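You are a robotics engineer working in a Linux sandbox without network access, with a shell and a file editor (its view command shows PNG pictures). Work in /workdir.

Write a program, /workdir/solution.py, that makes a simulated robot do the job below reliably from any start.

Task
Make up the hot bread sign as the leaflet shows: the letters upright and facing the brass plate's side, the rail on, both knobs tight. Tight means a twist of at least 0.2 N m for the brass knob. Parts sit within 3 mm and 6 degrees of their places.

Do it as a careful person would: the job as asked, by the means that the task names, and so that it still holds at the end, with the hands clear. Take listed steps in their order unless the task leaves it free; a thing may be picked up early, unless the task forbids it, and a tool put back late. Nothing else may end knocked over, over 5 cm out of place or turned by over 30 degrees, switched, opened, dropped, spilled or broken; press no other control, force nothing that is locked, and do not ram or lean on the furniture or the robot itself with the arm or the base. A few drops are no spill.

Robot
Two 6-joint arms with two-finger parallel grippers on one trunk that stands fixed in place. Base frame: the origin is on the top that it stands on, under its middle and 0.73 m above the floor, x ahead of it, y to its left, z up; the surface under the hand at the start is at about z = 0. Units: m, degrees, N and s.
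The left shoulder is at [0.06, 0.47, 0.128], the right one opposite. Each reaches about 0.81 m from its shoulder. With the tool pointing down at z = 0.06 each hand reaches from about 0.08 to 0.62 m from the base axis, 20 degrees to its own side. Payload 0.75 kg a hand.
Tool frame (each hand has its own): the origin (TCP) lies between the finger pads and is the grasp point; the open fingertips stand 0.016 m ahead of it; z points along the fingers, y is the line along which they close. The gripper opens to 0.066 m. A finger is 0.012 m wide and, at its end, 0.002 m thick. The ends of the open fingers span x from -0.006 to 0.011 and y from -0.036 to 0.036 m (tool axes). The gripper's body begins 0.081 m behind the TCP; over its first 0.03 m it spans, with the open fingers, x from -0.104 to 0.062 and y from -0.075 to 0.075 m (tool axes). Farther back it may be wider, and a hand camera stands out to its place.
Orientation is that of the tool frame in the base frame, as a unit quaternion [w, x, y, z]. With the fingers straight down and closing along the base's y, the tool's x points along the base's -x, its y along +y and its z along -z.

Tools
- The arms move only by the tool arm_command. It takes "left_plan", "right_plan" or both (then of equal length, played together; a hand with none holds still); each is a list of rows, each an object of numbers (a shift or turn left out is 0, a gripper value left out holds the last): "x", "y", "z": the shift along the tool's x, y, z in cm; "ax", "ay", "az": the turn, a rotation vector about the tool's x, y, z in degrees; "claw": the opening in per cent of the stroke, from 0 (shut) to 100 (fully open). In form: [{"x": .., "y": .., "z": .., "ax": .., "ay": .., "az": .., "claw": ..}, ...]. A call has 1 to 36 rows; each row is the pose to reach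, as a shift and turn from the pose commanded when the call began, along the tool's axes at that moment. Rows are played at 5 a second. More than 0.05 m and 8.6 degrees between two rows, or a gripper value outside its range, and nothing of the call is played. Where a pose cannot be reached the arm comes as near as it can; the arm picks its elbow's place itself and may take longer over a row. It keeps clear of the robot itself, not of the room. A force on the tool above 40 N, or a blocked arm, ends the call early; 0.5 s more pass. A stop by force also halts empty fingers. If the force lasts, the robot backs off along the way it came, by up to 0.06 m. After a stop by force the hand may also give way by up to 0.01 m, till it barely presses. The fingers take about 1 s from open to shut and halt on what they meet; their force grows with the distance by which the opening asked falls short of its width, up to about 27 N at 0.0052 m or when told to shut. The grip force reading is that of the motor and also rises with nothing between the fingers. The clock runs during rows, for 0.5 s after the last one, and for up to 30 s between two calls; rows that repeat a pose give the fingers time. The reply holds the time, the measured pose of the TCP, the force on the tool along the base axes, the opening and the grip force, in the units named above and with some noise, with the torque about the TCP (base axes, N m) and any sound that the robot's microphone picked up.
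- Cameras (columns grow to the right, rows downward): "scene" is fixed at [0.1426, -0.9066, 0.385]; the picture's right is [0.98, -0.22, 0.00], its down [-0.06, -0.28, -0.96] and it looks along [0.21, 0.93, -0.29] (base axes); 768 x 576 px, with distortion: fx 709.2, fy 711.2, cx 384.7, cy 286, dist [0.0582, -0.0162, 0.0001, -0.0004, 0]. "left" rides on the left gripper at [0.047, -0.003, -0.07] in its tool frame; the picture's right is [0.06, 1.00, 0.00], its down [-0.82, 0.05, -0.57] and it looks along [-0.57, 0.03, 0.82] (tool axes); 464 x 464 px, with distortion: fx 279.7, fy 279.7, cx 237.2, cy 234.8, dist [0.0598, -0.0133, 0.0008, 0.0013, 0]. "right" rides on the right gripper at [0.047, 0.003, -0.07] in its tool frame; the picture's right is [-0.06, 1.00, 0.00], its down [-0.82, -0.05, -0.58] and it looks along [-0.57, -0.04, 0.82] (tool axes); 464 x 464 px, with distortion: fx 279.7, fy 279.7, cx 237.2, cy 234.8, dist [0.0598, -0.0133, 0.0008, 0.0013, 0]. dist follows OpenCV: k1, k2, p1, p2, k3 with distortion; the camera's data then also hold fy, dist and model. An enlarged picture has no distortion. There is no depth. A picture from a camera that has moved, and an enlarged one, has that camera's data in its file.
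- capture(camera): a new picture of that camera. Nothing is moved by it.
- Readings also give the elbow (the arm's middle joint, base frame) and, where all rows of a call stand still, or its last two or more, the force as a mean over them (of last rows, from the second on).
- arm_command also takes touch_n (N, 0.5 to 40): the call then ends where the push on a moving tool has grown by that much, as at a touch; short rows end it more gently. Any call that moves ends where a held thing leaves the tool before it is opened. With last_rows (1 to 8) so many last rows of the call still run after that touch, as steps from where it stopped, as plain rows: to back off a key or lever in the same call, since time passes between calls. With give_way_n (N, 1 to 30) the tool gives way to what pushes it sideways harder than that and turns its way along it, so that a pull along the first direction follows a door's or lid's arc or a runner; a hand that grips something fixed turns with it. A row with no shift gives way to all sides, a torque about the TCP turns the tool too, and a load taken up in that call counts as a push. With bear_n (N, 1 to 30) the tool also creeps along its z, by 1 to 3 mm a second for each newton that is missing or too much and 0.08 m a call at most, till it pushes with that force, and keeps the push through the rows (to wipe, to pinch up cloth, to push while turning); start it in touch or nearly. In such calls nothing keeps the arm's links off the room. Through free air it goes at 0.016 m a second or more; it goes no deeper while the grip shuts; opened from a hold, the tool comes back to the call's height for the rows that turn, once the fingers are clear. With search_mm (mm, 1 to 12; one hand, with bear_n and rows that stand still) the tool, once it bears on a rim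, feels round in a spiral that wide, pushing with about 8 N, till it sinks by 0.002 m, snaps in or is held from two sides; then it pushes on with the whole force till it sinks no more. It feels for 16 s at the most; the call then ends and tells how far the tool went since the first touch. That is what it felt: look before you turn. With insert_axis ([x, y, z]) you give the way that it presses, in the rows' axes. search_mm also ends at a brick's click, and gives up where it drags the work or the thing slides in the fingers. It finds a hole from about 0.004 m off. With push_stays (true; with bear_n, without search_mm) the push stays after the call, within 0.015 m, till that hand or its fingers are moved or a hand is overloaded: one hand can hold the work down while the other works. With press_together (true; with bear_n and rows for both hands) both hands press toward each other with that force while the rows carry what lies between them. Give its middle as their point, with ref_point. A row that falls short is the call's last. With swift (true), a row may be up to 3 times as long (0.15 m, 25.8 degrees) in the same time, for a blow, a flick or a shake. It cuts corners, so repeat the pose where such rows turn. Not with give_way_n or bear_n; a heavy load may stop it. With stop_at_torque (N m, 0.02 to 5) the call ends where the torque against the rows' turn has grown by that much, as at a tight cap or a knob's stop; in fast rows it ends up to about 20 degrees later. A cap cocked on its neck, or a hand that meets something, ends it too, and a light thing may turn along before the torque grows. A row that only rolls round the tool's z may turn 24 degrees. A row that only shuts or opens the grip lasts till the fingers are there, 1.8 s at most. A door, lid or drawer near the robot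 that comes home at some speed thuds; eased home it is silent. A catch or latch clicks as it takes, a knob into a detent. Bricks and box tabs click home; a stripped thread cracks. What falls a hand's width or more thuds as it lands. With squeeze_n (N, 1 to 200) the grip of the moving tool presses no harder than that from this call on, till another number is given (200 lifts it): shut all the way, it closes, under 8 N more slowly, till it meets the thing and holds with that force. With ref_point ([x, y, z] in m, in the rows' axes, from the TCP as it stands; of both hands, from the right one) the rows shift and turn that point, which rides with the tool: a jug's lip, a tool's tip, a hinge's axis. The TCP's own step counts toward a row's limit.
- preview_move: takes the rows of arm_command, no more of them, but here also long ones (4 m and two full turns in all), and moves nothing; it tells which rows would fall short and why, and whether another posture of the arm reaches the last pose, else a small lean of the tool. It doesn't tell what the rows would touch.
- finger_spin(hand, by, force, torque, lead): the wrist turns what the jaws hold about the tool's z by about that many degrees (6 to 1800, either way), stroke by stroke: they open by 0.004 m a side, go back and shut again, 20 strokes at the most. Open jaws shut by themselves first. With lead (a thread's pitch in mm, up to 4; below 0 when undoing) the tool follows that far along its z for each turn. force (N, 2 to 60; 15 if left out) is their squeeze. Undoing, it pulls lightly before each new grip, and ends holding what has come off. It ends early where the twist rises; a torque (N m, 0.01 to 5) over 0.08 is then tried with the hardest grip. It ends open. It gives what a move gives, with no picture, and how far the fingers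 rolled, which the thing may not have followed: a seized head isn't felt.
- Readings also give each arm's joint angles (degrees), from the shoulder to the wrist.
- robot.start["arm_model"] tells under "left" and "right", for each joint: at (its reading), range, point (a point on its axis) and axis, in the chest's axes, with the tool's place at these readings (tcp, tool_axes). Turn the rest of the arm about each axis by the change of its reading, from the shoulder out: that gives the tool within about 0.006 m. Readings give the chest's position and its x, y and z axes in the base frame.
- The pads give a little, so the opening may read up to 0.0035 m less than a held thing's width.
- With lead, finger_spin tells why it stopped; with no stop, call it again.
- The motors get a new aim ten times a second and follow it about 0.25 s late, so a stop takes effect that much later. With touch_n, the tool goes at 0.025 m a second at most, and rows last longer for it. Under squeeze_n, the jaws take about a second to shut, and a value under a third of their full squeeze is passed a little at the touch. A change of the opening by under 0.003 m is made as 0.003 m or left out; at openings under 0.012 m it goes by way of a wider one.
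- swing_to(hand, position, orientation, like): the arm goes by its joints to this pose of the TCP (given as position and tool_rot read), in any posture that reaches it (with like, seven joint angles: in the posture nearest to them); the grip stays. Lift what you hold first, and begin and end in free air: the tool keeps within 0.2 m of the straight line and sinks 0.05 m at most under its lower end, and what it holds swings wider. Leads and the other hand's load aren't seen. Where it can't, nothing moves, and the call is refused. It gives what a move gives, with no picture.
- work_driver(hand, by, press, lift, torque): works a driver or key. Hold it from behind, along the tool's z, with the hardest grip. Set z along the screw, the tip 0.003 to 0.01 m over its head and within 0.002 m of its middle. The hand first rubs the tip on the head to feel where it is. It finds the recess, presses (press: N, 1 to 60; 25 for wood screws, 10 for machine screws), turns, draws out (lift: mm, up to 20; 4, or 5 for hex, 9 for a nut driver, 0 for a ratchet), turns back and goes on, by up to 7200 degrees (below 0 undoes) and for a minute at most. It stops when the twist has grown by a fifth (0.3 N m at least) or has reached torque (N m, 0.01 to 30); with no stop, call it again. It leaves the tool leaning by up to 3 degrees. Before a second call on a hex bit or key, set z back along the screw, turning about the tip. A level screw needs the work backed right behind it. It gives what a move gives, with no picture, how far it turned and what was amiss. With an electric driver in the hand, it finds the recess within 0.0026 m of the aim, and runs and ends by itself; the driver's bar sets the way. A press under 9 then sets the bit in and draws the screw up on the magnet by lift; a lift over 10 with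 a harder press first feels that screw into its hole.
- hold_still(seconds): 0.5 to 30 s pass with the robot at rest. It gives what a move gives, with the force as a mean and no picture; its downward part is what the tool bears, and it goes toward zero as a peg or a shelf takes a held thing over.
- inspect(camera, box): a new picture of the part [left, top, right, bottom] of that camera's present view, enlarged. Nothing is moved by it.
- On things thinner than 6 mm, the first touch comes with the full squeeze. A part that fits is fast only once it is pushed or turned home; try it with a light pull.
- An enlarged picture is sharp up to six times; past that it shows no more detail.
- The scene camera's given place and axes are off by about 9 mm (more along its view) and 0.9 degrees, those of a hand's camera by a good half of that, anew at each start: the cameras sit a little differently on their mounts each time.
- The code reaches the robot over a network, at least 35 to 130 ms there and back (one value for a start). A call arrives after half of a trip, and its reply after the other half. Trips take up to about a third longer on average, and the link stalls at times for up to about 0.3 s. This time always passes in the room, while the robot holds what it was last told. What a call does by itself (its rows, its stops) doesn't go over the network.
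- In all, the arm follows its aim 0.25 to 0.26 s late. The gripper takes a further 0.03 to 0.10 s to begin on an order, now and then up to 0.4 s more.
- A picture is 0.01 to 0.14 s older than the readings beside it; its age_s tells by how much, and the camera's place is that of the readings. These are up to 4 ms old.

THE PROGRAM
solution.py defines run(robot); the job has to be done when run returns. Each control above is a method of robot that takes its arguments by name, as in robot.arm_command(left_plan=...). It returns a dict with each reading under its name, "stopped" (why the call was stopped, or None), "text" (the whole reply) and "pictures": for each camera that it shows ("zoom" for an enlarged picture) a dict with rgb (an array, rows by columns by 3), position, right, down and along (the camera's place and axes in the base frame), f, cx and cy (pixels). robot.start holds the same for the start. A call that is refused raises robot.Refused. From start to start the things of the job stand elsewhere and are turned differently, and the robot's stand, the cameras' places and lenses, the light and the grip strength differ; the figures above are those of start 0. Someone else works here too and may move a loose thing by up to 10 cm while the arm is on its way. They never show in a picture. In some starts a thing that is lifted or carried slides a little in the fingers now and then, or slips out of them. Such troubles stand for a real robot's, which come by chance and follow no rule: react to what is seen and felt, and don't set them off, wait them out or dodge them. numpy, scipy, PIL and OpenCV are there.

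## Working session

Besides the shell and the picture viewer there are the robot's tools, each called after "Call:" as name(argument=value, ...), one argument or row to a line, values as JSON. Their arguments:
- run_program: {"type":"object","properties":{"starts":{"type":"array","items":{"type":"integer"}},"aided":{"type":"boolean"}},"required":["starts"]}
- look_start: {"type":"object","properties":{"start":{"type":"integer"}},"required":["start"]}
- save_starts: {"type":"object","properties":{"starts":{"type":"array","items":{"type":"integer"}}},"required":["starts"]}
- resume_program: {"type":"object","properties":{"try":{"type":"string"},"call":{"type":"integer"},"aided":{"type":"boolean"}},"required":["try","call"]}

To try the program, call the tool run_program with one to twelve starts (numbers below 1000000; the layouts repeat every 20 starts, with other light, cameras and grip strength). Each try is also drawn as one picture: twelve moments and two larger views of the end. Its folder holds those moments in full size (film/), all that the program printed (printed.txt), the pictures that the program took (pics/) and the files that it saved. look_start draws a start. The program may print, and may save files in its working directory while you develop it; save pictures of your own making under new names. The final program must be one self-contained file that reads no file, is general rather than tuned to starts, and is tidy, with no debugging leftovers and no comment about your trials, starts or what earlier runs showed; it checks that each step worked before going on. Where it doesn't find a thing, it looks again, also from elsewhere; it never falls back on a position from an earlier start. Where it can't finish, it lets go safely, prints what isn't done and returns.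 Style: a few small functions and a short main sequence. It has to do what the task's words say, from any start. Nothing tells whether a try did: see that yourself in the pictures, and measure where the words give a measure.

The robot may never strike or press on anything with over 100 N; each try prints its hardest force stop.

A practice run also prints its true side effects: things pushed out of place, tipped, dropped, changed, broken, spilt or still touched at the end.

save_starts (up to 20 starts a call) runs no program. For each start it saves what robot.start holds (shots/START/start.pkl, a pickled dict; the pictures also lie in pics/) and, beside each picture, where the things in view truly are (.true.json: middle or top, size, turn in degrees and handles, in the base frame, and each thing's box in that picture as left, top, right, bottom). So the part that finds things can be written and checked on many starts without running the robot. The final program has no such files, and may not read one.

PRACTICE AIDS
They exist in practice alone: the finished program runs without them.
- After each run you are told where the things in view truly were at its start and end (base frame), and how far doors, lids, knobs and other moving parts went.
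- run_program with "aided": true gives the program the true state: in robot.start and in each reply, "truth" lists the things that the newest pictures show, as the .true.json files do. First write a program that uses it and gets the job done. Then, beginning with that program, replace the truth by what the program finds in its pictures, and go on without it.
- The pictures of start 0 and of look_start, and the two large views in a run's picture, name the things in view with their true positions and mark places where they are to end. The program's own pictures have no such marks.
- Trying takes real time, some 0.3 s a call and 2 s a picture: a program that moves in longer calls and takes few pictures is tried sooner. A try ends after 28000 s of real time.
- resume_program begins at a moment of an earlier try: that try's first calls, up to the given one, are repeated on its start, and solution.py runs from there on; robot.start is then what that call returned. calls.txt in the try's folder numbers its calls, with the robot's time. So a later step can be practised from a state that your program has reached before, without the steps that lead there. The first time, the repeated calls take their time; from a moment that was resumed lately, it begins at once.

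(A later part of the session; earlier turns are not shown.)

Call:
run_program(
  starts=[140,141,143,145,146,147,149,151,152,156],
  aided=true,
)

```text
start 140: the program ran to its end; ended at 866 s after 546 calls; force stops 0; side effects: none; picture: runs/029_start140/film.png
truly, at the start (base frame, m): sign base middle [0.291, 0.0, 0.048], turned -84.0 degrees; letter e tile middle [0.231, 0.373, 0.035], turned -67.0 degrees; letter q tile middle [0.249, 0.33, 0.035], turned -67.0 degrees; letter t tile middle [0.286, 0.396, 0.055], turned -67.0 degrees; letter n tile middle [0.304, 0.354, 0.055], turned -67.0 degrees; letter u tile middle [0.227, -0.301, 0.035], turned -85.0 degrees; letter p tile middle [0.231, -0.347, 0.035], turned -85.0 degrees; letter o tile middle [0.287, -0.296, 0.055], turned -85.0 degrees; letter e tile middle [0.29, -0.342, 0.055], turned -85.0 degrees; accented letter a tile middle [0.294, -0.388, 0.055], turned -85.0 degrees; sign rail middle [0.438, -0.003, 0.026], turned -89.0 degrees; brass knob middle [0.512, 0.215, 0.013], turned -165.0 degrees; brass knob middle [0.52, -0.387, 0.013], turned -123.0 degrees; rail rest middle [0.438, -0.003, 0.009], turned -89.0 degrees; letter r tile middle [0.234, -0.393, 0.035], turned -85.0 degrees; letter block middle [0.261, -0.345, 0.018], turned -85.0 degrees
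truly, at the end (base frame, m): sign base middle [0.291, 0.0, 0.048], turned -84.0 degrees; letter e tile middle [0.231, 0.373, 0.035], turned -67.0 degrees; letter q tile middle [0.249, 0.33, 0.035], turned -67.0 degrees; letter t tile middle [0.286, 0.396, 0.055], turned -67.0 degrees; letter n tile middle [0.304, 0.354, 0.055], turned -67.0 degrees; letter u tile middle [0.227, -0.301, 0.035], turned -85.0 degrees; letter p tile middle [0.295, -0.046, 0.045], turned -84.0 degrees; letter o tile middle [0.287, -0.296, 0.055], turned -85.0 degrees; letter e tile middle [0.291, -0.342, 0.055], turned -85.0 degrees; accented letter a tile middle [0.295, -0.388, 0.055], turned -85.0 degrees; sign rail middle [0.438, -0.003, 0.026], turned -89.0 degrees; brass knob middle [0.272, 0.191, 0.104], turned 106.0 degrees; brass knob middle [0.31, -0.191, 0.104], turned 160.0 degrees; letter r tile middle [0.235, -0.393, 0.035], turned -85.0 degrees; letter block middle [0.262, -0.344, 0.018], turned -85.0 degrees; letter f tile middle [0.322, 0.312, 0.055], turned -67.0 degrees
knob recovered
knob recovered
tile recovered

start 141: the program ran to its end; ended at 689 s after 417 calls; force stops 0; side effects: none; picture: runs/029_start141/film.png
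truly, at the start (base frame, m): sign base middle [0.266, 0.044, 0.048], turned -74.0 degrees; letter e tile middle [0.357, 0.423, 0.035], turned -90.0 degrees; letter q tile middle [0.357, 0.377, 0.035], turned -90.0 degrees; letter t tile middle [0.417, 0.423, 0.055], turned -90.0 degrees; letter n tile middle [0.417, 0.377, 0.055], turned -90.0 degrees; letter u tile middle [0.18, -0.256, 0.035], turned -81.0 degrees; letter p tile middle [0.187, -0.302, 0.035], turned -81.0 degrees; letter o tile middle [0.239, -0.247, 0.055], turned -81.0 degrees; letter e tile middle [0.246, -0.293, 0.055], turned -81.0 degrees; accented letter a tile middle [0.253, -0.338, 0.055], turned -81.0 degrees; sign rail middle [0.436, 0.031, 0.026], turned -99.0 degrees; brass knob middle [0.182, 0.416, 0.013], turned 164.0 degrees; brass knob middle [0.512, -0.254, 0.013], turned -27.0 degrees; letter block middle [0.217, -0.297, 0.018], turned -81.0 degrees; letter r tile middle [0.194, -0.347, 0.035], turned -81.0 degrees; letter block middle [0.388, 0.377, 0.018], turned -90.0 degrees
truly, at the end (base frame, m): sign base middle [0.266, 0.045, 0.048], turned -74.0 degrees; letter e tile middle [0.357, 0.423, 0.035], turned -90.0 degrees; letter q tile middle [0.357, 0.377, 0.035], turned -90.0 degrees; letter t tile middle [0.279, -0.001, 0.045], turned -74.0 degrees; letter n tile middle [0.417, 0.377, 0.055], turned -90.0 degrees; letter u tile middle [0.18, -0.256, 0.035], turned -81.0 degrees; letter p tile middle [0.187, -0.302, 0.035], turned -81.0 degrees; letter o tile middle [0.239, -0.247, 0.055], turned -81.0 degrees; letter e tile middle [0.246, -0.293, 0.055], turned -81.0 degrees; accented letter a tile middle [0.253, -0.338, 0.055], turned -81.0 degrees; sign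 rail middle [0.436, 0.031, 0.026], turned -99.0 degrees; brass knob middle [0.236, 0.725, 0.012], turned 90.0 degrees; brass knob middle [0.212, 0.229, 0.104], turned -58.0 degrees; letter r tile middle [0.194, -0.347, 0.035], turned -81.0 degrees; letter a tile middle [0.357, 0.331, 0.035], turned -90.0 degrees; letter f tile middle [0.417, 0.331, 0.055], turned -90.0 degrees
knob FAILED the fingers do not hold the knob
knob recovered
tile recovered

start 143: the program ran to its end; ended at 882 s after 537 calls; force stops 0; side effects: none; picture: runs/029_start143/film.png
truly, at the start (base frame, m): sign base middle [0.232, 0.102, 0.048], turned -92.0 degrees; letter e tile middle [0.238, 0.479, 0.035], turned -93.0 degrees; letter q tile middle [0.235, 0.433, 0.035], turned -93.0 degrees; letter t tile middle [0.298, 0.476, 0.055], turned -93.0 degrees; letter n tile middle [0.295, 0.43, 0.055], turned -93.0 degrees; letter u tile middle [0.188, -0.16, 0.035], turned -99.0 degrees; letter p tile middle [0.181, -0.206, 0.035], turned -99.0 degrees; letter o tile middle [0.247, -0.17, 0.055], turned -99.0 degrees; letter e tile middle [0.24, -0.215, 0.055], turned -99.0 degrees; accented letter a tile middle [0.232, -0.261, 0.055], turned -99.0 degrees; sign rail middle [0.379, 0.06, 0.026], turned -80.0 degrees; brass knob middle [0.401, 0.536, 0.013], turned -167.0 degrees; brass knob middle [0.382, -0.205, 0.013], turned 154.0 degrees; rail rest middle [0.379, 0.06, 0.009], turned -80.0 degrees; letter block middle [0.211, -0.211, 0.018], turned -99.0 degrees; leaflet middle [0.588, 0.193, 0.133], turned -81.0 degrees
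truly, at the end (base frame, m): sign base middle [0.232, 0.102, 0.048], turned -92.0 degrees; letter e tile middle [0.238, 0.479, 0.035], turned -93.0 degrees; letter q tile middle [0.235, 0.433, 0.035], turned -93.0 degrees; letter t tile middle [0.298, 0.476, 0.055], turned -93.0 degrees; letter n tile middle [0.291, 0.431, 0.055], turned -93.0 degrees; letter u tile middle [0.188, -0.16, 0.035], turned -99.0 degrees; letter p tile middle [0.181, -0.206, 0.035], turned -99.0 degrees; letter o tile middle [0.247, -0.17, 0.055], turned -99.0 degrees; letter e tile middle [0.23, 0.055, 0.045], turned -93.0 degrees; accented letter a tile middle [0.232, -0.261, 0.055], turned -99.0 degrees; sign rail middle [0.381, 0.06, 0.026], turned -79.0 degrees; brass knob middle [0.24, 0.294, 0.104], turned -48.0 degrees; brass knob middle [0.224, -0.089, 0.104], turned 130.0 degrees; letter f tile middle [0.288, 0.385, 0.055], turned -93.0 degrees; letter a tile middle [0.233, 0.387, 0.035], turned -93.0 degrees; letter block middle [0.266, 0.432, 0.018], turned -93.0 degrees
Setback: the knob is no longer where it was
knob recovered
knob recovered
tile recovered

start 145: the program ran to its end; ended at 711 s after 444 calls; force stops 0; side effects: none; picture: runs/029_start145/film.png
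truly, at the start (base frame, m): sign base middle [0.302, -0.02, 0.048], turned -88.0 degrees; letter e tile middle [0.307, 0.395, 0.035], turned -87.0 degrees; letter q tile middle [0.309, 0.349, 0.035], turned -87.0 degrees; letter t tile middle [0.367, 0.398, 0.055], turned -87.0 degrees; letter n tile middle [0.369, 0.352, 0.055], turned -87.0 degrees; letter u tile middle [0.326, -0.305, 0.035], turned -88.0 degrees; letter p tile middle [0.327, -0.351, 0.035], turned -88.0 degrees; letter o tile middle [0.386, -0.302, 0.055], turned -88.0 degrees; letter e tile middle [0.387, -0.348, 0.055], turned -88.0 degrees; accented letter a tile middle [0.389, -0.394, 0.055], turned -88.0 degrees; sign rail middle [0.403, 0.016, 0.026], turned -95.0 degrees; brass knob middle [0.463, 0.296, 0.013], turned 24.0 degrees; rail rest middle [0.422, 0.028, 0.009], turned -86.0 degrees; letter f tile middle [0.372, 0.306, 0.055], turned -87.0 degrees; letter block middle [0.358, -0.349, 0.018], turned -88.0 degrees; leaflet middle [0.646, -0.024, 0.133], turned -98.0 degrees
truly, at the end (base frame, m): sign base middle [0.302, -0.02, 0.048], turned -88.0 degrees; letter e tile middle [0.306, 0.395, 0.035], turned -87.0 degrees; letter q tile middle [0.309, 0.349, 0.035], turned -87.0 degrees; letter t tile middle [0.366, 0.399, 0.055], turned -86.0 degrees; letter n tile middle [0.302, -0.067, 0.045], turned 91.0 degrees; letter u tile middle [0.326, -0.305, 0.035], turned -88.0 degrees; letter p tile middle [0.327, -0.351, 0.035], turned -88.0 degrees; letter o tile middle [0.386, -0.302, 0.055], turned -88.0 degrees; letter e tile middle [0.387, -0.348, 0.055], turned -88.0 degrees; accented letter a tile middle [0.389, -0.394, 0.055], turned -88.0 degrees; sign rail middle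 [0.403, 0.016, 0.026], turned -95.0 degrees; brass knob middle [0.297, 0.172, 0.104], turned -42.0 degrees; brass knob middle [0.307, -0.212, 0.104], turned 167.0 degrees; letter r tile middle [0.329, -0.397, 0.035], turned -88.0 degrees; letter block middle [0.358, -0.349, 0.018], turned -88.0 degrees; letter f tile middle [0.372, 0.307, 0.055], turned -86.0 degrees
knob recovered
knob recovered
tile recovered

start 146: the program crashed; ended at 727 s after 392 calls; force stops 0; side effects: none; picture: runs/029_start146/film.png
truly, at the start (base frame, m): sign base middle [0.331, -0.004, 0.048], turned -91.0 degrees; letter e tile middle [0.213, 0.376, 0.035], turned -74.0 degrees; letter q tile middle [0.226, 0.332, 0.035], turned -74.0 degrees; letter t tile middle [0.27, 0.393, 0.055], turned -74.0 degrees; letter n tile middle [0.283, 0.349, 0.055], turned -74.0 degrees; letter u tile middle [0.22, -0.342, 0.035], turned -104.0 degrees; letter p tile middle [0.209, -0.387, 0.035], turned -104.0 degrees; letter o tile middle [0.278, -0.357, 0.055], turned -104.0 degrees; letter e tile middle [0.267, -0.402, 0.055], turned -104.0 degrees; accented letter a tile middle [0.256, -0.446, 0.055], turned -104.0 degrees; sign rail middle [0.429, -0.025, 0.026], turned -87.0 degrees; brass knob middle [0.143, -0.003, 0.013], turned -7.0 degrees; brass knob middle [0.45, -0.362, 0.013], turned -107.0 degrees; rail rest middle [0.429, -0.025, 0.009], turned -87.0 degrees; letter block middle [0.239, -0.394, 0.018], turned -104.0 degrees; letter r tile middle [0.198, -0.431, 0.035], turned -104.0 degrees
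truly, at the end (base frame, m): sign base middle [0.331, -0.004, 0.048], turned -91.0 degrees; letter e tile middle [0.213, 0.376, 0.035], turned -74.0 degrees; letter q tile middle [0.226, 0.332, 0.035], turned -74.0 degrees; letter t tile middle [0.27, 0.393, 0.055], turned -74.0 degrees; letter n tile middle [0.283, 0.349, 0.055], turned -74.0 degrees; letter u tile middle [0.22, -0.342, 0.035], turned -104.0 degrees; letter p tile middle [0.209, -0.387, 0.035], turned -104.0 degrees; letter o tile middle [0.278, -0.357, 0.055], turned -104.0 degrees; letter e tile middle [0.267, -0.402, 0.055], turned -104.0 degrees; accented letter a tile middle [0.256, -0.446, 0.055], turned -104.0 degrees; sign rail middle [0.429, -0.025, 0.026], turned -87.0 degrees; brass knob middle [0.173, 0.353, 0.013], turned 142.0 degrees; brass knob middle [0.33, -0.005, 0.04], turned -84.0 degrees; letter r tile middle [0.198, -0.431, 0.035], turned -104.0 degrees; letter block middle [0.239, -0.394, 0.018], turned -104.0 degrees; letter f tile middle [0.296, 0.305, 0.055], turned -74.0 degrees
Setback: cannot tell how the knob lies
Setback: cannot tell how the knob lies
Setback: cannot tell how the knob lies
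knob FAILED too many setbacks
Setback: the knob cannot be gripped where it lies
Setback: the knob cannot be gripped where it lies
Setback: the knob cannot be gripped where it lies
knob FAILED too many setbacks
Traceback (most recent call last):
  File "solution.py", line 1862, in run
    try: _run(DEV['robot'])
         ~~~~^^^^^^^^^^^^^^
  File "solution.py", line 1729, in run
    hold, goal, stops = route(world, part); start = part.pose()
    ^^^^^^^^^^^^^^^^^
TypeError: cannot unpack non-iterable NoneType object

start 147: the program ran to its end; ended at 902 s after 503 calls; force stops 0; side effects: none; picture: runs/029_start147/film.png
truly, at the start (base frame, m): sign base middle [0.191, 0.096, 0.048], turned -85.0 degrees; letter e tile middle [0.223, 0.487, 0.035], turned -93.0 degrees; letter q tile middle [0.22, 0.441, 0.035], turned -93.0 degrees; letter t tile middle [0.283, 0.483, 0.055], turned -93.0 degrees; letter n tile middle [0.28, 0.437, 0.055], turned -93.0 degrees; letter u tile middle [0.199, -0.216, 0.035], turned -67.0 degrees; letter p tile middle [0.217, -0.258, 0.035], turned -67.0 degrees; letter o tile middle [0.254, -0.193, 0.055], turned -67.0 degrees; letter e tile middle [0.272, -0.235, 0.055], turned -67.0 degrees; accented letter a tile middle [0.29, -0.277, 0.055], turned -67.0 degrees; sign rail middle [0.311, 0.1, 0.026], turned -85.0 degrees; brass knob middle [0.516, 0.432, 0.013], turned 16.0 degrees; brass knob middle [0.454, -0.234, 0.013], turned 153.0 degrees; rail rest middle [0.311, 0.1, 0.009], turned -85.0 degrees; leaflet middle [0.571, 0.117, 0.133], turned -78.0 degrees; letter block middle [0.245, -0.246, 0.018], turned -67.0 degrees
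truly, at the end (base frame, m): sign base middle [0.191, 0.096, 0.048], turned -85.0 degrees; letter e tile middle [0.223, 0.487, 0.035], turned -93.0 degrees; letter q tile middle [0.22, 0.441, 0.035], turned -93.0 degrees; letter t tile middle [0.283, 0.483, 0.055], turned -93.0 degrees; letter n tile middle [0.28, 0.437, 0.055], turned -93.0 degrees; letter u tile middle [0.199, -0.216, 0.035], turned -67.0 degrees; letter p tile middle [0.061, 0.033, 0.005], turned -147.0 degrees; letter o tile middle [0.254, -0.192, 0.055], turned -67.0 degrees; letter e tile middle [0.272, -0.235, 0.055], turned -67.0 degrees; accented letter a tile middle [0.29, -0.277, 0.055], turned -67.0 degrees; sign rail middle [0.311, 0.101, 0.026], turned -85.0 degrees; brass knob middle [0.175, 0.287, 0.104], turned -10.0 degrees; letter f tile middle [0.277, 0.391, 0.055], turned -93.0 degrees; letter a tile middle [0.217, 0.395, 0.035], turned -93.0 degrees; letter block middle [0.25, 0.439, 0.018], turned -93.0 degrees; letter r tile middle [0.235, -0.301, 0.035], turned -67.0 degrees
knob recovered
Setback: the knob cannot be gripped where it lies
Setback: the knob cannot be gripped where it lies
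Setback: the knob cannot be gripped where it lies
knob FAILED too many setbacks
Setback: the tile cannot be gripped where it lies
Setback: the tile cannot be gripped where it lies
Setback: the tile cannot be gripped where it lies
tile FAILED too many setbacks

start 149: the program ran to its end; ended at 1068 s after 542 calls; force stops 0; side effects: none; picture: runs/029_start149/film.png
truly, at the start (base frame, m): sign base middle [0.202, -0.068, 0.048], turned -92.0 degrees; letter e tile middle [0.339, 0.402, 0.035], turned -118.0 degrees; letter q tile middle [0.318, 0.361, 0.035], turned -118.0 degrees; letter t tile middle [0.392, 0.373, 0.055], turned -118.0 degrees; letter n tile middle [0.371, 0.333, 0.055], turned -118.0 degrees; letter u tile middle [0.361, -0.306, 0.035], turned -85.0 degrees; letter p tile middle [0.365, -0.352, 0.035], turned -85.0 degrees; letter o tile middle [0.421, -0.301, 0.055], turned -85.0 degrees; letter e tile middle [0.425, -0.347, 0.055], turned -85.0 degrees; accented letter a tile middle [0.428, -0.393, 0.055], turned -85.0 degrees; sign rail middle [0.376, 0.029, 0.026], turned -67.0 degrees; brass knob middle [0.107, 0.297, 0.013], turned 139.0 degrees; brass knob middle [0.4, -0.209, 0.013], turned -95.0 degrees; letter r tile middle [0.369, -0.398, 0.035], turned -85.0 degrees; letter block middle [0.395, -0.349, 0.018], turned -85.0 degrees; letter block middle [0.345, 0.347, 0.018], turned -118.0 degrees
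truly, at the end (base frame, m): sign base middle [0.202, -0.068, 0.048], turned -92.0 degrees; letter e tile middle [0.339, 0.402, 0.035], turned -118.0 degrees; letter q tile middle [0.318, 0.361, 0.035], turned -118.0 degrees; letter t tile middle [0.392, 0.373, 0.055], turned -118.0 degrees; letter n tile middle [0.371, 0.333, 0.055], turned -118.0 degrees; letter u tile middle [0.361, -0.306, 0.035], turned -85.0 degrees; letter p tile middle [0.365, -0.352, 0.035], turned -85.0 degrees; letter o tile middle [0.421, -0.301, 0.055], turned -85.0 degrees; letter e tile middle [0.425, -0.347, 0.055], turned -85.0 degrees; accented letter a tile middle [0.428, -0.393, 0.055], turned -85.0 degrees; sign rail middle [0.376, 0.029, 0.026], turned -67.0 degrees; brass knob middle [0.164, 0.409, 0.013], turned 71.0 degrees; brass knob middle [0.512, -0.036, 0.013], turned -112.0 degrees; letter r tile middle [0.369, -0.398, 0.035], turned -85.0 degrees; letter a tile middle [0.296, 0.321, 0.035], turned -118.0 degrees; letter block middle [0.345, 0.347, 0.018], turned -118.0 degrees
Setback: the knob cannot be gripped where it lies
Setback: the knob cannot be gripped where it lies
Setback: the knob cannot be gripped where it lies
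knob FAILED too many setbacks
Setback: the knob cannot be gripped where it lies
Setback: the knob cannot be gripped where it lies
Setback: the knob cannot be gripped where it lies
knob FAILED too many setbacks
Setback: the tile cannot be gripped where it lies
Setback: the tile cannot be gripped where it lies
Setback: the tile cannot be gripped where it lies
tile FAILED too many setbacks

start 151: the program ran to its end; ended at 903 s after 556 calls; force stops 0; side effects: none; picture: runs/029_start151/film.png
truly, at the start (base frame, m): sign base middle [0.227, 0.121, 0.048], turned -87.0 degrees; letter e tile middle [0.215, 0.541, 0.035], turned -79.0 degrees; letter q tile middle [0.224, 0.496, 0.035], turned -79.0 degrees; letter t tile middle [0.274, 0.553, 0.055], turned -79.0 degrees; letter n tile middle [0.283, 0.507, 0.055], turned -79.0 degrees; letter u tile middle [0.194, -0.157, 0.035], turned -100.0 degrees; letter p tile middle [0.186, -0.202, 0.035], turned -100.0 degrees; letter o tile middle [0.253, -0.167, 0.055], turned -100.0 degrees; letter e tile middle [0.245, -0.212, 0.055], turned -100.0 degrees; accented letter a tile middle [0.237, -0.258, 0.055], turned -100.0 degrees; sign rail middle [0.351, 0.103, 0.026], turned 94.0 degrees; brass knob middle [0.357, -0.248, 0.013], turned 91.0 degrees; leaflet middle [0.54, 0.02, 0.133], turned -96.0 degrees; letter block middle [0.216, -0.207, 0.018], turned -100.0 degrees; rail rest middle [0.358, 0.122, 0.009], turned -86.0 degrees; letter r tile middle [0.178, -0.248, 0.035], turned -100.0 degrees
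truly, at the end (base frame, m): sign base middle [0.227, 0.121, 0.048], turned -87.0 degrees; letter e tile middle [0.215, 0.541, 0.035], turned -79.0 degrees; letter q tile middle [0.224, 0.496, 0.035], turned -79.0 degrees; letter t tile middle [0.274, 0.553, 0.055], turned -79.0 degrees; letter n tile middle [0.283, 0.507, 0.055], turned -79.0 degrees; letter u tile middle [0.084, -0.025, 0.005], turned -33.0 degrees; letter p tile middle [0.186, -0.202, 0.035], turned -100.0 degrees; letter o tile middle [0.253, -0.167, 0.055], turned -100.0 degrees; letter e tile middle [0.245, -0.212, 0.055], turned -99.0 degrees; accented letter a tile middle [0.237, -0.258, 0.055], turned -100.0 degrees; sign rail middle [0.351, 0.103, 0.026], turned 94.0 degrees; brass knob middle [0.218, 0.313, 0.104], turned 29.0 degrees; brass knob middle [0.237, -0.071, 0.104], turned -45.0 degrees; letter f tile middle [0.292, 0.462, 0.055], turned -79.0 degrees; letter a tile middle [0.233, 0.451, 0.035], turned -79.0 degrees; letter block middle [0.254, 0.502, 0.018], turned -79.0 degrees
knob recovered
knob recovered
Setback: the tile cannot be gripped where it lies
Setback: the tile cannot be gripped where it lies
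Setback: the tile cannot be gripped where it lies
tile FAILED too many setbacks

start 152: the program crashed; ended at 22 s after 20 calls; force stops 0; side effects: none; picture: runs/029_start152/film.png
truly, at the start (base frame, m): sign base middle [0.276, -0.008, 0.048], turned -89.0 degrees; letter e tile middle [0.204, 0.417, 0.035], turned -74.0 degrees; letter q tile middle [0.217, 0.373, 0.035], turned -74.0 degrees; letter t tile middle [0.262, 0.434, 0.055], turned -74.0 degrees; letter n tile middle [0.274, 0.39, 0.055], turned -74.0 degrees; letter u tile middle [0.21, -0.319, 0.035], turned -88.0 degrees; letter p tile middle [0.212, -0.365, 0.035], turned -88.0 degrees; letter o tile middle [0.27, -0.317, 0.055], turned -88.0 degrees; letter e tile middle [0.272, -0.362, 0.055], turned -88.0 degrees; accented letter a tile middle [0.274, -0.408, 0.055], turned -88.0 degrees; sign rail middle [0.172, -0.028, 0.008], turned 89.0 degrees; brass knob middle [0.357, 0.268, 0.013], turned -25.0 degrees; brass knob middle [0.495, -0.268, 0.013], turned -13.0 degrees; rail rest middle [0.38, 0.02, 0.009], turned -90.0 degrees; leaflet middle [0.532, 0.034, 0.133], turned -91.0 degrees; letter block middle [0.243, -0.364, 0.018], turned -88.0 degrees
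truly, at the end (base frame, m): sign base middle [0.276, -0.008, 0.048], turned -89.0 degrees; letter e tile middle [0.204, 0.417, 0.035], turned -74.0 degrees; letter q tile middle [0.217, 0.373, 0.035], turned -74.0 degrees; letter t tile middle [0.262, 0.434, 0.055], turned -74.0 degrees; letter n tile middle [0.274, 0.39, 0.055], turned -74.0 degrees; letter u tile middle [0.21, -0.319, 0.035], turned -88.0 degrees; letter p tile middle [0.212, -0.365, 0.035], turned -88.0 degrees; letter o tile middle [0.27, -0.317, 0.055], turned -88.0 degrees; letter e tile middle [0.272, -0.362, 0.055], turned -88.0 degrees; accented letter a tile middle [0.274, -0.408, 0.055], turned -88.0 degrees; sign rail middle [0.172, -0.028, 0.008], turned 89.0 degrees; brass knob middle [0.357, 0.268, 0.013], turned -25.0 degrees; brass knob middle [0.495, -0.268, 0.013], turned -13.0 degrees; leaflet middle [0.532, 0.034, 0.133], turned -91.0 degrees; rail rest middle [0.38, 0.02, 0.009], turned -90.0 degrees; letter r tile middle [0.214, -0.411, 0.035], turned -88.0 degrees
Setback: the arm fell short: None
Setback: the arm fell short: None
Setback: the arm fell short: None
Traceback (most recent call last):
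  File "solution.py", line 1862, in run
    try: _run(DEV['robot'])
         ~~~~^^^^^^^^^^^^^^
  File "solution.py", line 1723, in run
    persist(world, survey)
    ~~~~~~~^^^^^^^^^^^^^^^
  File "solution.py", line 1641, in persist
    raise Trouble("too many setbacks")
<run_path>.Trouble: too many setbacks

start 156: the program ran to its end; ended at 955 s after 559 calls; force stops 0; side effects: none; picture: runs/029_start156/film.png
truly, at the start (base frame, m): sign base middle [0.215, 0.05, 0.048], turned 72.0 degrees; letter e tile middle [0.377, 0.428, 0.035], turned -77.0 degrees; letter q tile middle [0.387, 0.383, 0.035], turned -77.0 degrees; letter t tile middle [0.435, 0.442, 0.055], turned -77.0 degrees; letter n tile middle [0.446, 0.397, 0.055], turned -77.0 degrees; letter u tile middle [0.257, -0.235, 0.035], turned -104.0 degrees; letter p tile middle [0.246, -0.279, 0.035], turned -104.0 degrees; letter o tile middle [0.315, -0.249, 0.055], turned -104.0 degrees; letter e tile middle [0.304, -0.294, 0.055], turned -104.0 degrees; accented letter a tile middle [0.293, -0.338, 0.055], turned -104.0 degrees; sign rail middle [0.419, 0.039, 0.026], turned -93.0 degrees; brass knob middle [0.185, 0.37, 0.013], turned 18.0 degrees; brass knob middle [0.574, -0.258, 0.013], turned -48.0 degrees; letter block middle [0.275, -0.287, 0.018], turned -104.0 degrees; letter r tile middle [0.235, -0.324, 0.035], turned -104.0 degrees; rail rest middle [0.419, 0.039, 0.009], turned -93.0 degrees
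truly, at the end (base frame, m): sign base middle [0.215, 0.05, 0.048], turned 72.0 degrees; letter e tile middle [0.377, 0.428, 0.035], turned -77.0 degrees; letter q tile middle [0.388, 0.383, 0.035], turned -77.0 degrees; letter t tile middle [0.435, 0.442, 0.055], turned -77.0 degrees; letter n tile middle [0.446, 0.397, 0.055], turned -77.0 degrees; letter u tile middle [0.257, -0.234, 0.035], turned -104.0 degrees; letter p tile middle [0.114, -0.029, 0.005], turned -165.0 degrees; letter o tile middle [0.315, -0.249, 0.055], turned -104.0 degrees; letter e tile middle [0.304, -0.293, 0.055], turned -104.0 degrees; accented letter a tile middle [0.293, -0.338, 0.055], turned -104.0 degrees; sign rail middle [0.419, 0.039, 0.026], turned -93.0 degrees; brass knob middle [0.274, 0.233, 0.105], turned -156.0 degrees; brass knob middle [0.156, -0.132, 0.104], turned -65.0 degrees; letter r tile middle [0.235, -0.324, 0.035], turned -104.0 degrees; letter a tile middle [0.398, 0.338, 0.035], turned -77.0 degrees; letter f tile middle [0.457, 0.352, 0.055], turned -77.0 degrees
knob recovered
knob recovered
Setback: the tile cannot be gripped where it lies
Setback: the tile cannot be gripped where it lies
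Setback: the tile cannot be gripped where it lies
tile FAILED too many setbacks
```

```bash
cd /workdir && wc -l src/*.py && cat src/p1_math.py src/p3_arm.py
```

```text
   120 src/dev.py
     1 src/e0.py
    37 src/e1.py
    16 src/e10.py
    18 src/e11.py
     8 src/e12.py
    17 src/e13.py
    25 src/e14.py
    47 src/e15.py
    24 src/e16.py
    26 src/e17.py
    39 src/e2.py
    48 src/e3.py
    20 src/e4.py
     7 src/e5.py
    46 src/e6.py
    36 src/e7.py
    17 src/e8.py
    16 src/e9.py
    76 src/kin.py
    17 src/log.py
    15 src/mv0.py
   203 src/p1_math.py
   273 src/p2_shapes.py
   204 src/p3_arm.py
   259 src/p4_world.py
   177 src/p5_plan.py
   206 src/p6_find.py
   378 src/p7_job.py
    40 src/seed.py
   109 src/vis0.py
  2525 total
"""Makes up the hot bread sign: nine letter tiles, the rail, two knobs.

The hand cameras fit the known outlines of the parts. One Kalman filter turns these fits into the
places of the parts and the errors of both arms, and every grip and every seat is steered by it.
"""
from collections import Counter, namedtuple
from contextlib import suppress
from functools import lru_cache
from itertools import permutations, product

import cv2
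import numpy as np
from scipy.spatial import ConvexHull
from scipy.spatial.transform import Rotation

rad, deg, norm, inv = np.radians, np.degrees, np.linalg.norm, np.linalg.inv
MM = 0.001


class Trouble(Exception):
    """A step did not go as planned."""


# ---------------------------------------------------------------- poses

def pose(p=(0, 0, 0), r=(0, 0, 0)):
    T, r = np.eye(4), np.asarray(r, float)
    T[:3, :3] = r if r.ndim == 2 else cv2.Rodrigues(r)[0]
    T[:3, 3] = p
    return T


def shift(x=0.0, y=0.0, z=0.0):
    """A shift in mm."""
    return pose(np.array([x, y, z]) * MM)


def turn(x=0.0, y=0.0, z=0.0):
    """A turn in degrees."""
    return pose(r=rad([x, y, z]))


def apply(T, points):
    return np.asarray(points) @ T[:3, :3].T + T[:3, 3]


def rotvec(T):
    return Rotation.from_matrix(T[:3, :3]).as_rotvec()


def twist(x):
    """The pose reached by the small screw motion x (shift, then rotation vector)."""
    return pose(pose(r=x[3:] / 2)[:3, :3] @ x[:3], x[3:])


def untwist(T):
    r = rotvec(T)
    return np.r_[pose(r=-r / 2)[:3, :3] @ T[:3, 3], r]


def between(A, B, part):
    D = inv(A) @ B
    return A @ pose(D[:3, 3] * part, rotvec(D) * part)


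def downward(x, y, z, yaw, tilt=0):
    """Tool pose with the fingers down and the camera looking toward yaw; tilt swings the fingers that way."""
    return shift(x, y, z) @ turn(z=yaw) @ turn(y=180 - tilt)


def heading(T):
    return deg(np.arctan2(T[1, 0], T[0, 0]))


def rolled(T, like):
    """The pose T, turned about a level axis until the same side is up as in the other pose."""
    axis = np.cross(like[2, :3], T[2, :3])
    return T @ pose(r=axis / (norm(axis) + 1e-9) * np.arctan2(norm(axis), like[2, :3] @ T[2, :3]))


def spread(mm, degrees):
    """Covariance of a pose from its standard deviations."""
    return np.diag(np.r_[np.broadcast_to(mm, 3) * MM, rad(np.broadcast_to(degrees, 3))] ** 2)


def carried(T, cov):
    """Rewrites the covariance of a pose from the frame T into the frame that T is given in."""
    R = T[:3, :3]
    A = np.block([[R, np.cross(T[:3, 3], R.T).T], [np.zeros((3, 3)), R]])
    return A @ cov @ A.T


# ---------------------------------------------------------------- kinematics

SIDE = {"left": 1, "right": -1}
ELBOW, FOREARM, HAND = np.array([0.05955, 0, 0.3]), 0.3, 0.1997
UPPER, CRANK, STRETCH = norm(ELBOW), np.arctan2(ELBOW[0], ELBOW[2]), 0.602


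def shoulder(side):
    return np.array([0.06, 0.47 * SIDE[side], 0.128])


def forward(side, q):
    return (pose(shoulder(side), (0, 0, q[0])) @ pose(r=(0, q[1], 0)) @ pose(ELBOW, (0, q[2], 0))
            @ pose((FOREARM, 0, 0), (q[3], 0, 0)) @ pose(r=(0, q[4] + np.pi / 2, 0))
            @ pose((0, 0, HAND), (0, 0, q[5])))


def wrist(side, T):
    return T[:3, 3] - HAND * T[:3, 2] - shoulder(side)


def inverse(side, T, most=UPPER + FOREARM - 1e-6):
    """Joint angles for a tool pose; the wrist comes no farther from the shoulder than the most given."""
    w = wrist(side, T)
    d = np.clip(norm(w), 0.05, most)
    waist = np.arctan2(w[1], w[0])
    lean = np.arctan2(norm(w[:2]), w[2]) - np.arccos((UPPER**2 + d**2 - FOREARM**2) / (2 * UPPER * d)) - CRANK
    bend = np.arccos((d**2 - UPPER**2 - FOREARM**2) / (2 * UPPER * FOREARM)) + CRANK - np.pi / 2
    R = pose(r=(0, -lean - bend, 0)) @ pose(r=(0, 0, -waist)) @ T
    return np.array([waist, lean, bend, np.arctan2(R[1, 2], -R[2, 2]), np.arccos(np.clip(R[0, 2], -1, 1)),
                     np.arctan2(R[0, 1], -R[0, 0])])


def gravity(q):
    """Rough torque (N m) of the arm's own weight on each joint."""
    hand = 0.5 * (np.cos(q[1] + q[2]) * np.cos(q[4]) - np.sin(q[1] + q[2]) * np.sin(q[4]) * np.cos(q[3]))
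    fore = 2.96 * np.cos(q[1] + q[2]) + hand
    return np.array([0, 5.6 * np.sin(q[1] + CRANK) + fore, fore, -0.5 * np.sin(q[3]) * np.sin(q[4]), hand, 0])


# ---------------------------------------------------------------- estimation

class Unknown:
    """Six uncertain numbers: a pose, or one value for each joint."""

    def __init__(self, value):
        self.value = value

    def move(self, x):
        self.value = self.value @ twist(x) if self.value.ndim == 2 else self.value + x


class Belief:
    """Kalman filter over a changing set of unknowns."""

    def __init__(self):
        self.items, self.cov = [], np.zeros((0, 0))

    def rows(self, item):
        k = 6 * self.items.index(item)
        return slice(k, k + 6)

    def loosen(self, item, cov):
        if item not in self.items:
            self.items.append(item)
            self.cov = np.pad(self.cov, (0, 6))
        self.cov[self.rows(item), self.rows(item)] += cov

    def fix(self, item):
        if item in self.items:
            self.cov = np.delete(np.delete(self.cov, self.rows(item), 0), self.rows(item), 1)
            self.items.remove(item)

    def checkpoint(self):
        """Gives a function that brings the belief back to what it is now."""
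        items, values, cov = list(self.items), [item.value for item in self.items], self.cov.copy()

        def undo():
            self.items, self.cov = list(items), cov.copy()
            for item, value in zip(items, values):
                item.value = value

        return undo

    def fade(self, item, keep, cov):
        """Forgets a part of what is known about a small pose error."""
        item.value = twist(keep * untwist(item.value))
        self.cov[self.rows(item)] *= keep
        self.cov[:, self.rows(item)] *= keep
        self.loosen(item, (1 - keep**2) * cov)

    def slope(self, model):
        back, columns = inv(model()), []
        for item, x in product(self.items, np.eye(6) * 1e-5):
            kept = item.value
            item.move(x)
            D = model() @ back
            columns.append(np.r_[D[:3, 3], D[2, 1], D[0, 2], D[1, 0]] / 1e-5)
            item.value = kept
        return np.array(columns).T

    def correct(self, model, J, fitted, information):
        """Takes over a pose that was fitted with this belief as its prior."""
        S = J @ self.cov @ J.T + 1e-12 * np.eye(6)
        gain = self.cov @ J.T @ inv(S)
        for _ in range(3):
            x = gain @ untwist(fitted @ inv(model()))
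            for item in self.items:
                item.move(x[self.rows(item)])
        self.cov -= gain @ (S - inv(inv(S) + information)) @ gain.T
        self.cov = (self.cov + self.cov.T) / 2


# ---------------------------------------------------------------- arms

STROKE = 0.066
STIFFNESS = np.array([43, 265, 227, 78, 37, 10.4])
PLAY = spread(1, 0.25)


class Arm:
    """One arm: where its tool truly is, and which aims take it to a wanted pose."""

    def __init__(self, side, belief):
        self.side, self.belief = side, belief
        self.offset, self.flex = Unknown(np.zeros(6)), Unknown(np.zeros(6))
        self.stand, self.play, self.mount, self.grip = (Unknown(np.eye(4)) for _ in range(4))
        belief.loosen(self.stand, carried(pose(shoulder(side)), spread(2, 0.3)))
        belief.loosen(self.offset, np.diag(rad([1.3, 1.0, 1.3, 2.5, 2.5, 3.5]) ** 2))
        belief.loosen(self.flex, np.diag(rad([0.01, 0.08, 0.2, 0.5, 0.5, 0.01]) ** 2))
        belief.loosen(self.play, PLAY)
        belief.loosen(self.mount, spread((3.5, 3.5, 7), 0.4))
        self.q = self.width = self.torque = self.aim = self.goal = self.lens = self.load = None
        self.knows_fingers = False
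        self.drive, self.trim, self.push = np.zeros(6), np.zeros((2, 6)), np.zeros(3)

    def pose(self, q=None):
        q = self.q if q is None else q
        bent = q + self.offset.value + self.flex.value * gravity(q)
        return self.stand.value @ forward(self.side, bent) @ self.play.value

    def tip(self):
        """The pose of the part that the hand holds or is about to take; without one, that of the tool."""
        return self.pose() @ self.grip.value

    def joints(self, T):
        """The readings at which the tip truly has this pose."""
        tool = inv(self.stand.value) @ T @ inv(self.play.value @ self.grip.value)
        q = inverse(self.side, tool, STRETCH) - self.offset.value
        return q - self.flex.value * gravity(q)

    def read(self, reply):
        w, x, y, z = reply[self.side + "_tool_rot"]
        q = inverse(self.side, pose(reply[self.side + "_position"], Rotation.from_quat([x, y, z, w]).as_matrix()))
        if self.q is not None:
            self.belief.fade(self.play, np.exp(-norm(q - self.q)), PLAY)
        self.q, self.width = q, reply[self.side + "_width"]
        self.torque = -forward(self.side, q)[:3, 2] @ reply[self.side + "_wrist_torque"]

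    def lead(self, q):
        """How far the aim has to lie beyond q to make up for sag and for friction."""
        load = gravity(q)
        sag = rad([0, 0.17, 0.45, 0, 0, 0]) + rad([0, 0.195, 0, 0.5, 0.8, 0]) * load
        friction = rad([0.13, 0.58, 0.4, 0.14, 0.18, 0.22]) + rad([0, 0.1, 0, 0, 0, 0]) * np.abs(load)
        return friction * self.drive - sag + (self.trim * np.clip([self.drive, -self.drive], 0, 1)).sum(0)

    def aims(self, path, push=(0, 0, 0)):
        """Poses to command so that the joints follow this path while the fingertips come to push so hard (N)."""
        tips = [apply(forward(self.side, self.q + d), (0, 0, 0.04)) for d in np.eye(7, 6) * 1e-5]
        give = (np.array(tips[:6]) - tips[6]) / 1e-5 / STIFFNESS[:, None]
        self.drive, self.goal, out = np.zeros(6), self.q, []
        for q, force in zip(path, np.linspace(self.push, push, len(path) + 1)[1:]):
            self.drive, self.goal, self.push = (self.drive + (q - self.goal) / rad(0.08)).clip(-1, 1), q, force
            out.append(forward(self.side, q + self.lead(q) + give @ force))
        return out

    def learn(self):
        """Corrects the lead by what the last move through free air fell short."""
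        short = (self.goal - self.q).clip(-0.01, 0.01)
        self.trim += 0.15 * short * np.array([self.drive > 0.9, self.drive < -0.9])

    def way(self, T):
        """How far the tool has to go to bring the tip to T, with turns counted in."""
        D = inv(self.pose()) @ T @ inv(self.grip.value)
        return max(norm(D[:3, 3]), 0.2 * norm(rotvec(D)))

    def miss(self, T):
        """How many mm the part is off the pose T just beyond the fingertips, along the axes of T."""
        point = apply(inv(self.grip.value), (0, 0, 0.03))
        return (apply(inv(T) @ self.tip(), point) - point) / MM


def as_row(D, r=None):
    r = rotvec(D) if r is None else r
    return dict(zip(("x", "y", "z", "ax", "ay", "az"), map(float, [*D[:3, 3] * 100, *deg(r)])))


def row_length(D):
    """A move as a multiple of the longest row allowed."""
    only_rolls = np.allclose(D[:3, 2:], np.eye(4)[:3, 2:], atol=1e-9)
    return max(norm(D[:3, 3]) / 0.049, norm(rotvec(D)) / rad(23 if only_rolls else 8.4))


def subdivided(steps):
    """Puts rows in between so that no hand's row is too long; each step holds one pose for each hand."""
    out = []
    for before, after in zip(steps, steps[1:]):
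        count = int(max(row_length(inv(A) @ B) for A, B in zip(before, after))) + 1
        out += [[between(A, B, (k + 1) / count) for A, B in zip(before, after)] for k in range(count)]
    return out


class Rig:
    """Both arms and the calls that move them."""

    def __init__(self, robot, belief):
        self.robot = robot
        self.arms = [Arm(side, belief) for side in SIDE]
        self.call(lambda: robot.start)
        self.anchor(self.arms)

    def call(self, control, **arguments):
        try:
            reply = control(**arguments)
        except self.robot.Refused as refusal:
            raise Trouble(f"a call was refused: {refusal}") from None
        for arm in self.arms:
            arm.read(reply)
        return reply

    def anchor(self, arms):
        """Commands the present poses outright, since rows count from the commanded pose and their errors add up."""
        for arm in arms:
            arm.aim = arm.aims([arm.q])[0]
            x, y, z, w = Rotation.from_matrix(arm.aim[:3, :3]).as_quat().tolist()
            a, s = deg(arm.q).tolist(), -SIDE[arm.side]
            with suppress(Trouble):
                self.call(self.robot.swing_to, hand=arm.side, position=arm.aim[:3, 3].tolist(),
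                          orientation=[w, x, y, z], like=[s * a[0], a[1], 0, a[2] + 90, s * a[3], a[4], s * a[5]])

    def follow(self, paths, opening=None, push=None, **options):
        """Plays one joint path for each arm given. With push, even a nil one, the hands may be in touch."""
        count = max(map(len, paths.values()))
        aims = [[arm.aim] + arm.aims(path + path[-1:] * (count - len(path)), (0, 0, 0) if push is None else push)
                for arm, path in paths.items()]
        rows = subdivided(list(zip(*aims)))
        claw = {} if opening is None else {"claw": float(100 * opening / STROKE)}
        for k in range(0, len(rows), 36):
            for i, arm in enumerate(paths):
                options[arm.side + "_plan"] = [as_row(inv(arm.aim) @ row[i]) | claw for row in rows[k:k + 36]]
                arm.aim = rows[k:k + 36][-1][i]
            stopped = self.call(self.robot.arm_command, **options)["stopped"]
            if stopped:
                break
        if stopped or any(np.abs(arm.goal - arm.q).max() > rad(6) for arm in paths):
            self.anchor(paths)
            raise Trouble(f"the arm fell short: {stopped}")
        for arm in paths if push is None else ():
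            arm.learn()

    def glide(self, goals, step, **options):
        count = int(max(arm.way(T) for arm, T in goals.items()) / (step * MM)) + 1
        self.follow({arm: [arm.joints(between(arm.tip(), T, (k + 1) / count)) for k in range(count)]
                     for arm, T in goals.items()}, **options)

    def move(self, arms, T, step=20, **options):
        """Takes the tip of each arm straight to T, in rows of so many mm."""
        self.glide(dict.fromkeys(arms, T), step, **options)

    def lift(self, arms, by, step=20, **options):
        self.glide({arm: by @ arm.tip() for arm in arms}, step, **options)

    def back(self, arms, mm, T=None, **options):
        """Draws each hand back along its fingers, from where it is or from where its tip would be at T."""
        self.glide({arm: pose(-mm * MM * arm.pose()[:3, 2]) @ (arm.tip() if T is None else T) for arm in arms},
                   15, **options)

    def sweep(self, arm, T, **options):
        """Takes the tip to T by turning every joint about evenly, without a dip on the way."""
        end = arm.joints(T)
        count = int(norm((end - arm.q) * (1.5, 1.3, 1, 1, 1, 1)) / rad(7)) + 2
        path = np.array([forward(arm.side, q) for q in np.linspace(arm.q, end, count)])
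        path[:, 2, 3] = np.linspace(path[0, 2, 3], path[-1, 2, 3], count)
        self.follow({arm: [inverse(arm.side, P) for P in path[1:]]}, **options)
        self.anchor([arm])

    def clears_body(self, arm, T):
        """Asks whether the tool may go in to T, with a little to spare, without meeting the robot itself."""
        T = between(pose(T[:3, 3]), pose(shoulder(arm.side)), 0.03) @ shift(z=-5) @ pose(r=T[:3, :3])
        before, there = (arm.joints(T @ shift(z=z) @ arm.grip.value) for z in (-150, 0))
        rows, last = [], np.zeros(3)
        for q in (*np.linspace(arm.q, before, 5), there):
            D = inv(arm.aim) @ forward(arm.side, q)
            last = min(rotvec(D), rotvec(D) * (1 - 2 * np.pi / (norm(rotvec(D)) + 1e-9)), key=lambda r: norm(r - last))
            rows.append(as_row(D, last))
        return "fall short" not in self.robot.preview_move(**{arm.side + "_plan": rows})["text"]

    def settle(self, arms, T, within, tries=5):
        """Moves until each tip is within so many mm of T."""
        for _ in range(tries):
            off = [arm for arm in arms if norm(arm.miss(T) / within) > 1 or arm.way(T) > 0.005]
            if off:
                self.move(off, T, step=8)

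    def stay(self, arms, push=(0, 0, 0), **options):
        self.follow({arm: [arm.q] * 4 for arm in arms}, push=push, **options)

    def roll(self, arm, degrees):
        """Rolls the wrist alone."""
        rows = [{"az": float(a)} for a in np.linspace(0, degrees, int(abs(degrees) / 23.5) + 2)[1:]]
        arm.aim = arm.aim @ turn(z=degrees)
        stopped = self.call(self.robot.arm_command, **{arm.side + "_plan": rows})["stopped"]
        if stopped:
            self.anchor([arm])
            raise Trouble(f"the wrist was stopped: {stopped}")
```

```bash
cd /workdir && ls runs | tail -15; cat runs/029_start152/dev.txt | head -60; cat runs/029_start152/printed.txt | head -30; head -30 runs/029_start152/calls.txt | cut -c1-300
```

```text
028_start132
028_start133
028_start135
028_start137
028_start138
029_start140
029_start141
029_start143
029_start145
029_start146
029_start147
029_start149
029_start151
029_start152
029_start156
6 TROUBLE the arm fell short: None
9 REPLY {'left hand out of reach, approached as far as the arm can': 'row 2 (row 2: joint 3, 5 at its end (1 is at the shoulder); short by 0.012 m and 0.0 degrees)'}
11 TROUBLE the arm fell short: None
12 REPLY {'left hand out of reach, approached as far as the arm can': 'row 1 (row 1: joint 3, 5 at its end (1 is at the shoulder); short by 0.016 m and 1.0 degrees)'}
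13 TROUBLE the arm fell short: None
16 REPLY {'left hand out of reach, approached as far as the arm can': 'row 1 (row 1: joint 3, 5 at its end (1 is at the shoulder); short by 0.011 m and 1.0 degrees)'}
18 TROUBLE the arm fell short: None
19 REPLY {'left hand out of reach, approached as far as the arm can': 'row 1 (row 1: joint 3, 5 at its end (1 is at the shoulder); short by 0.014 m and 1.0 degrees)'}
20 TROUBLE the arm fell short: None
20 TROUBLE too many setbacks
20 END real 12 cpu 0
Setback: the arm fell short: None
Setback: the arm fell short: None
Setback: the arm fell short: None
Traceback (most recent call last):
  File "solution.py", line 1862, in run
    try: _run(DEV['robot'])
         ~~~~^^^^^^^^^^^^^^
  File "solution.py", line 1723, in run
    persist(world, survey)
    ~~~~~~~^^^^^^^^^^^^^^^
  File "solution.py", line 1641, in persist
    raise Trouble("too many setbacks")
<run_path>.Trouble: too many setbacks
1 0.9 s swing_to
2 1.6 s swing_to
3 4.2 s arm_command
4 5.0 s swing_to
5 6.0 s arm_command
6 7.3 s swing_to
7 8.7 s arm_command
8 10.0 s arm_command
9 10.9 s arm_command
10 12.0 s swing_to
11 12.8 s swing_to
12 13.5 s arm_command
13 14.6 s swing_to
14 15.9 s arm_command
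15 17.3 s arm_command
16 18.0 s arm_command
17 19.1 s swing_to
18 19.9 s swing_to
19 20.6 s arm_command
20 21.7 s swing_to
```

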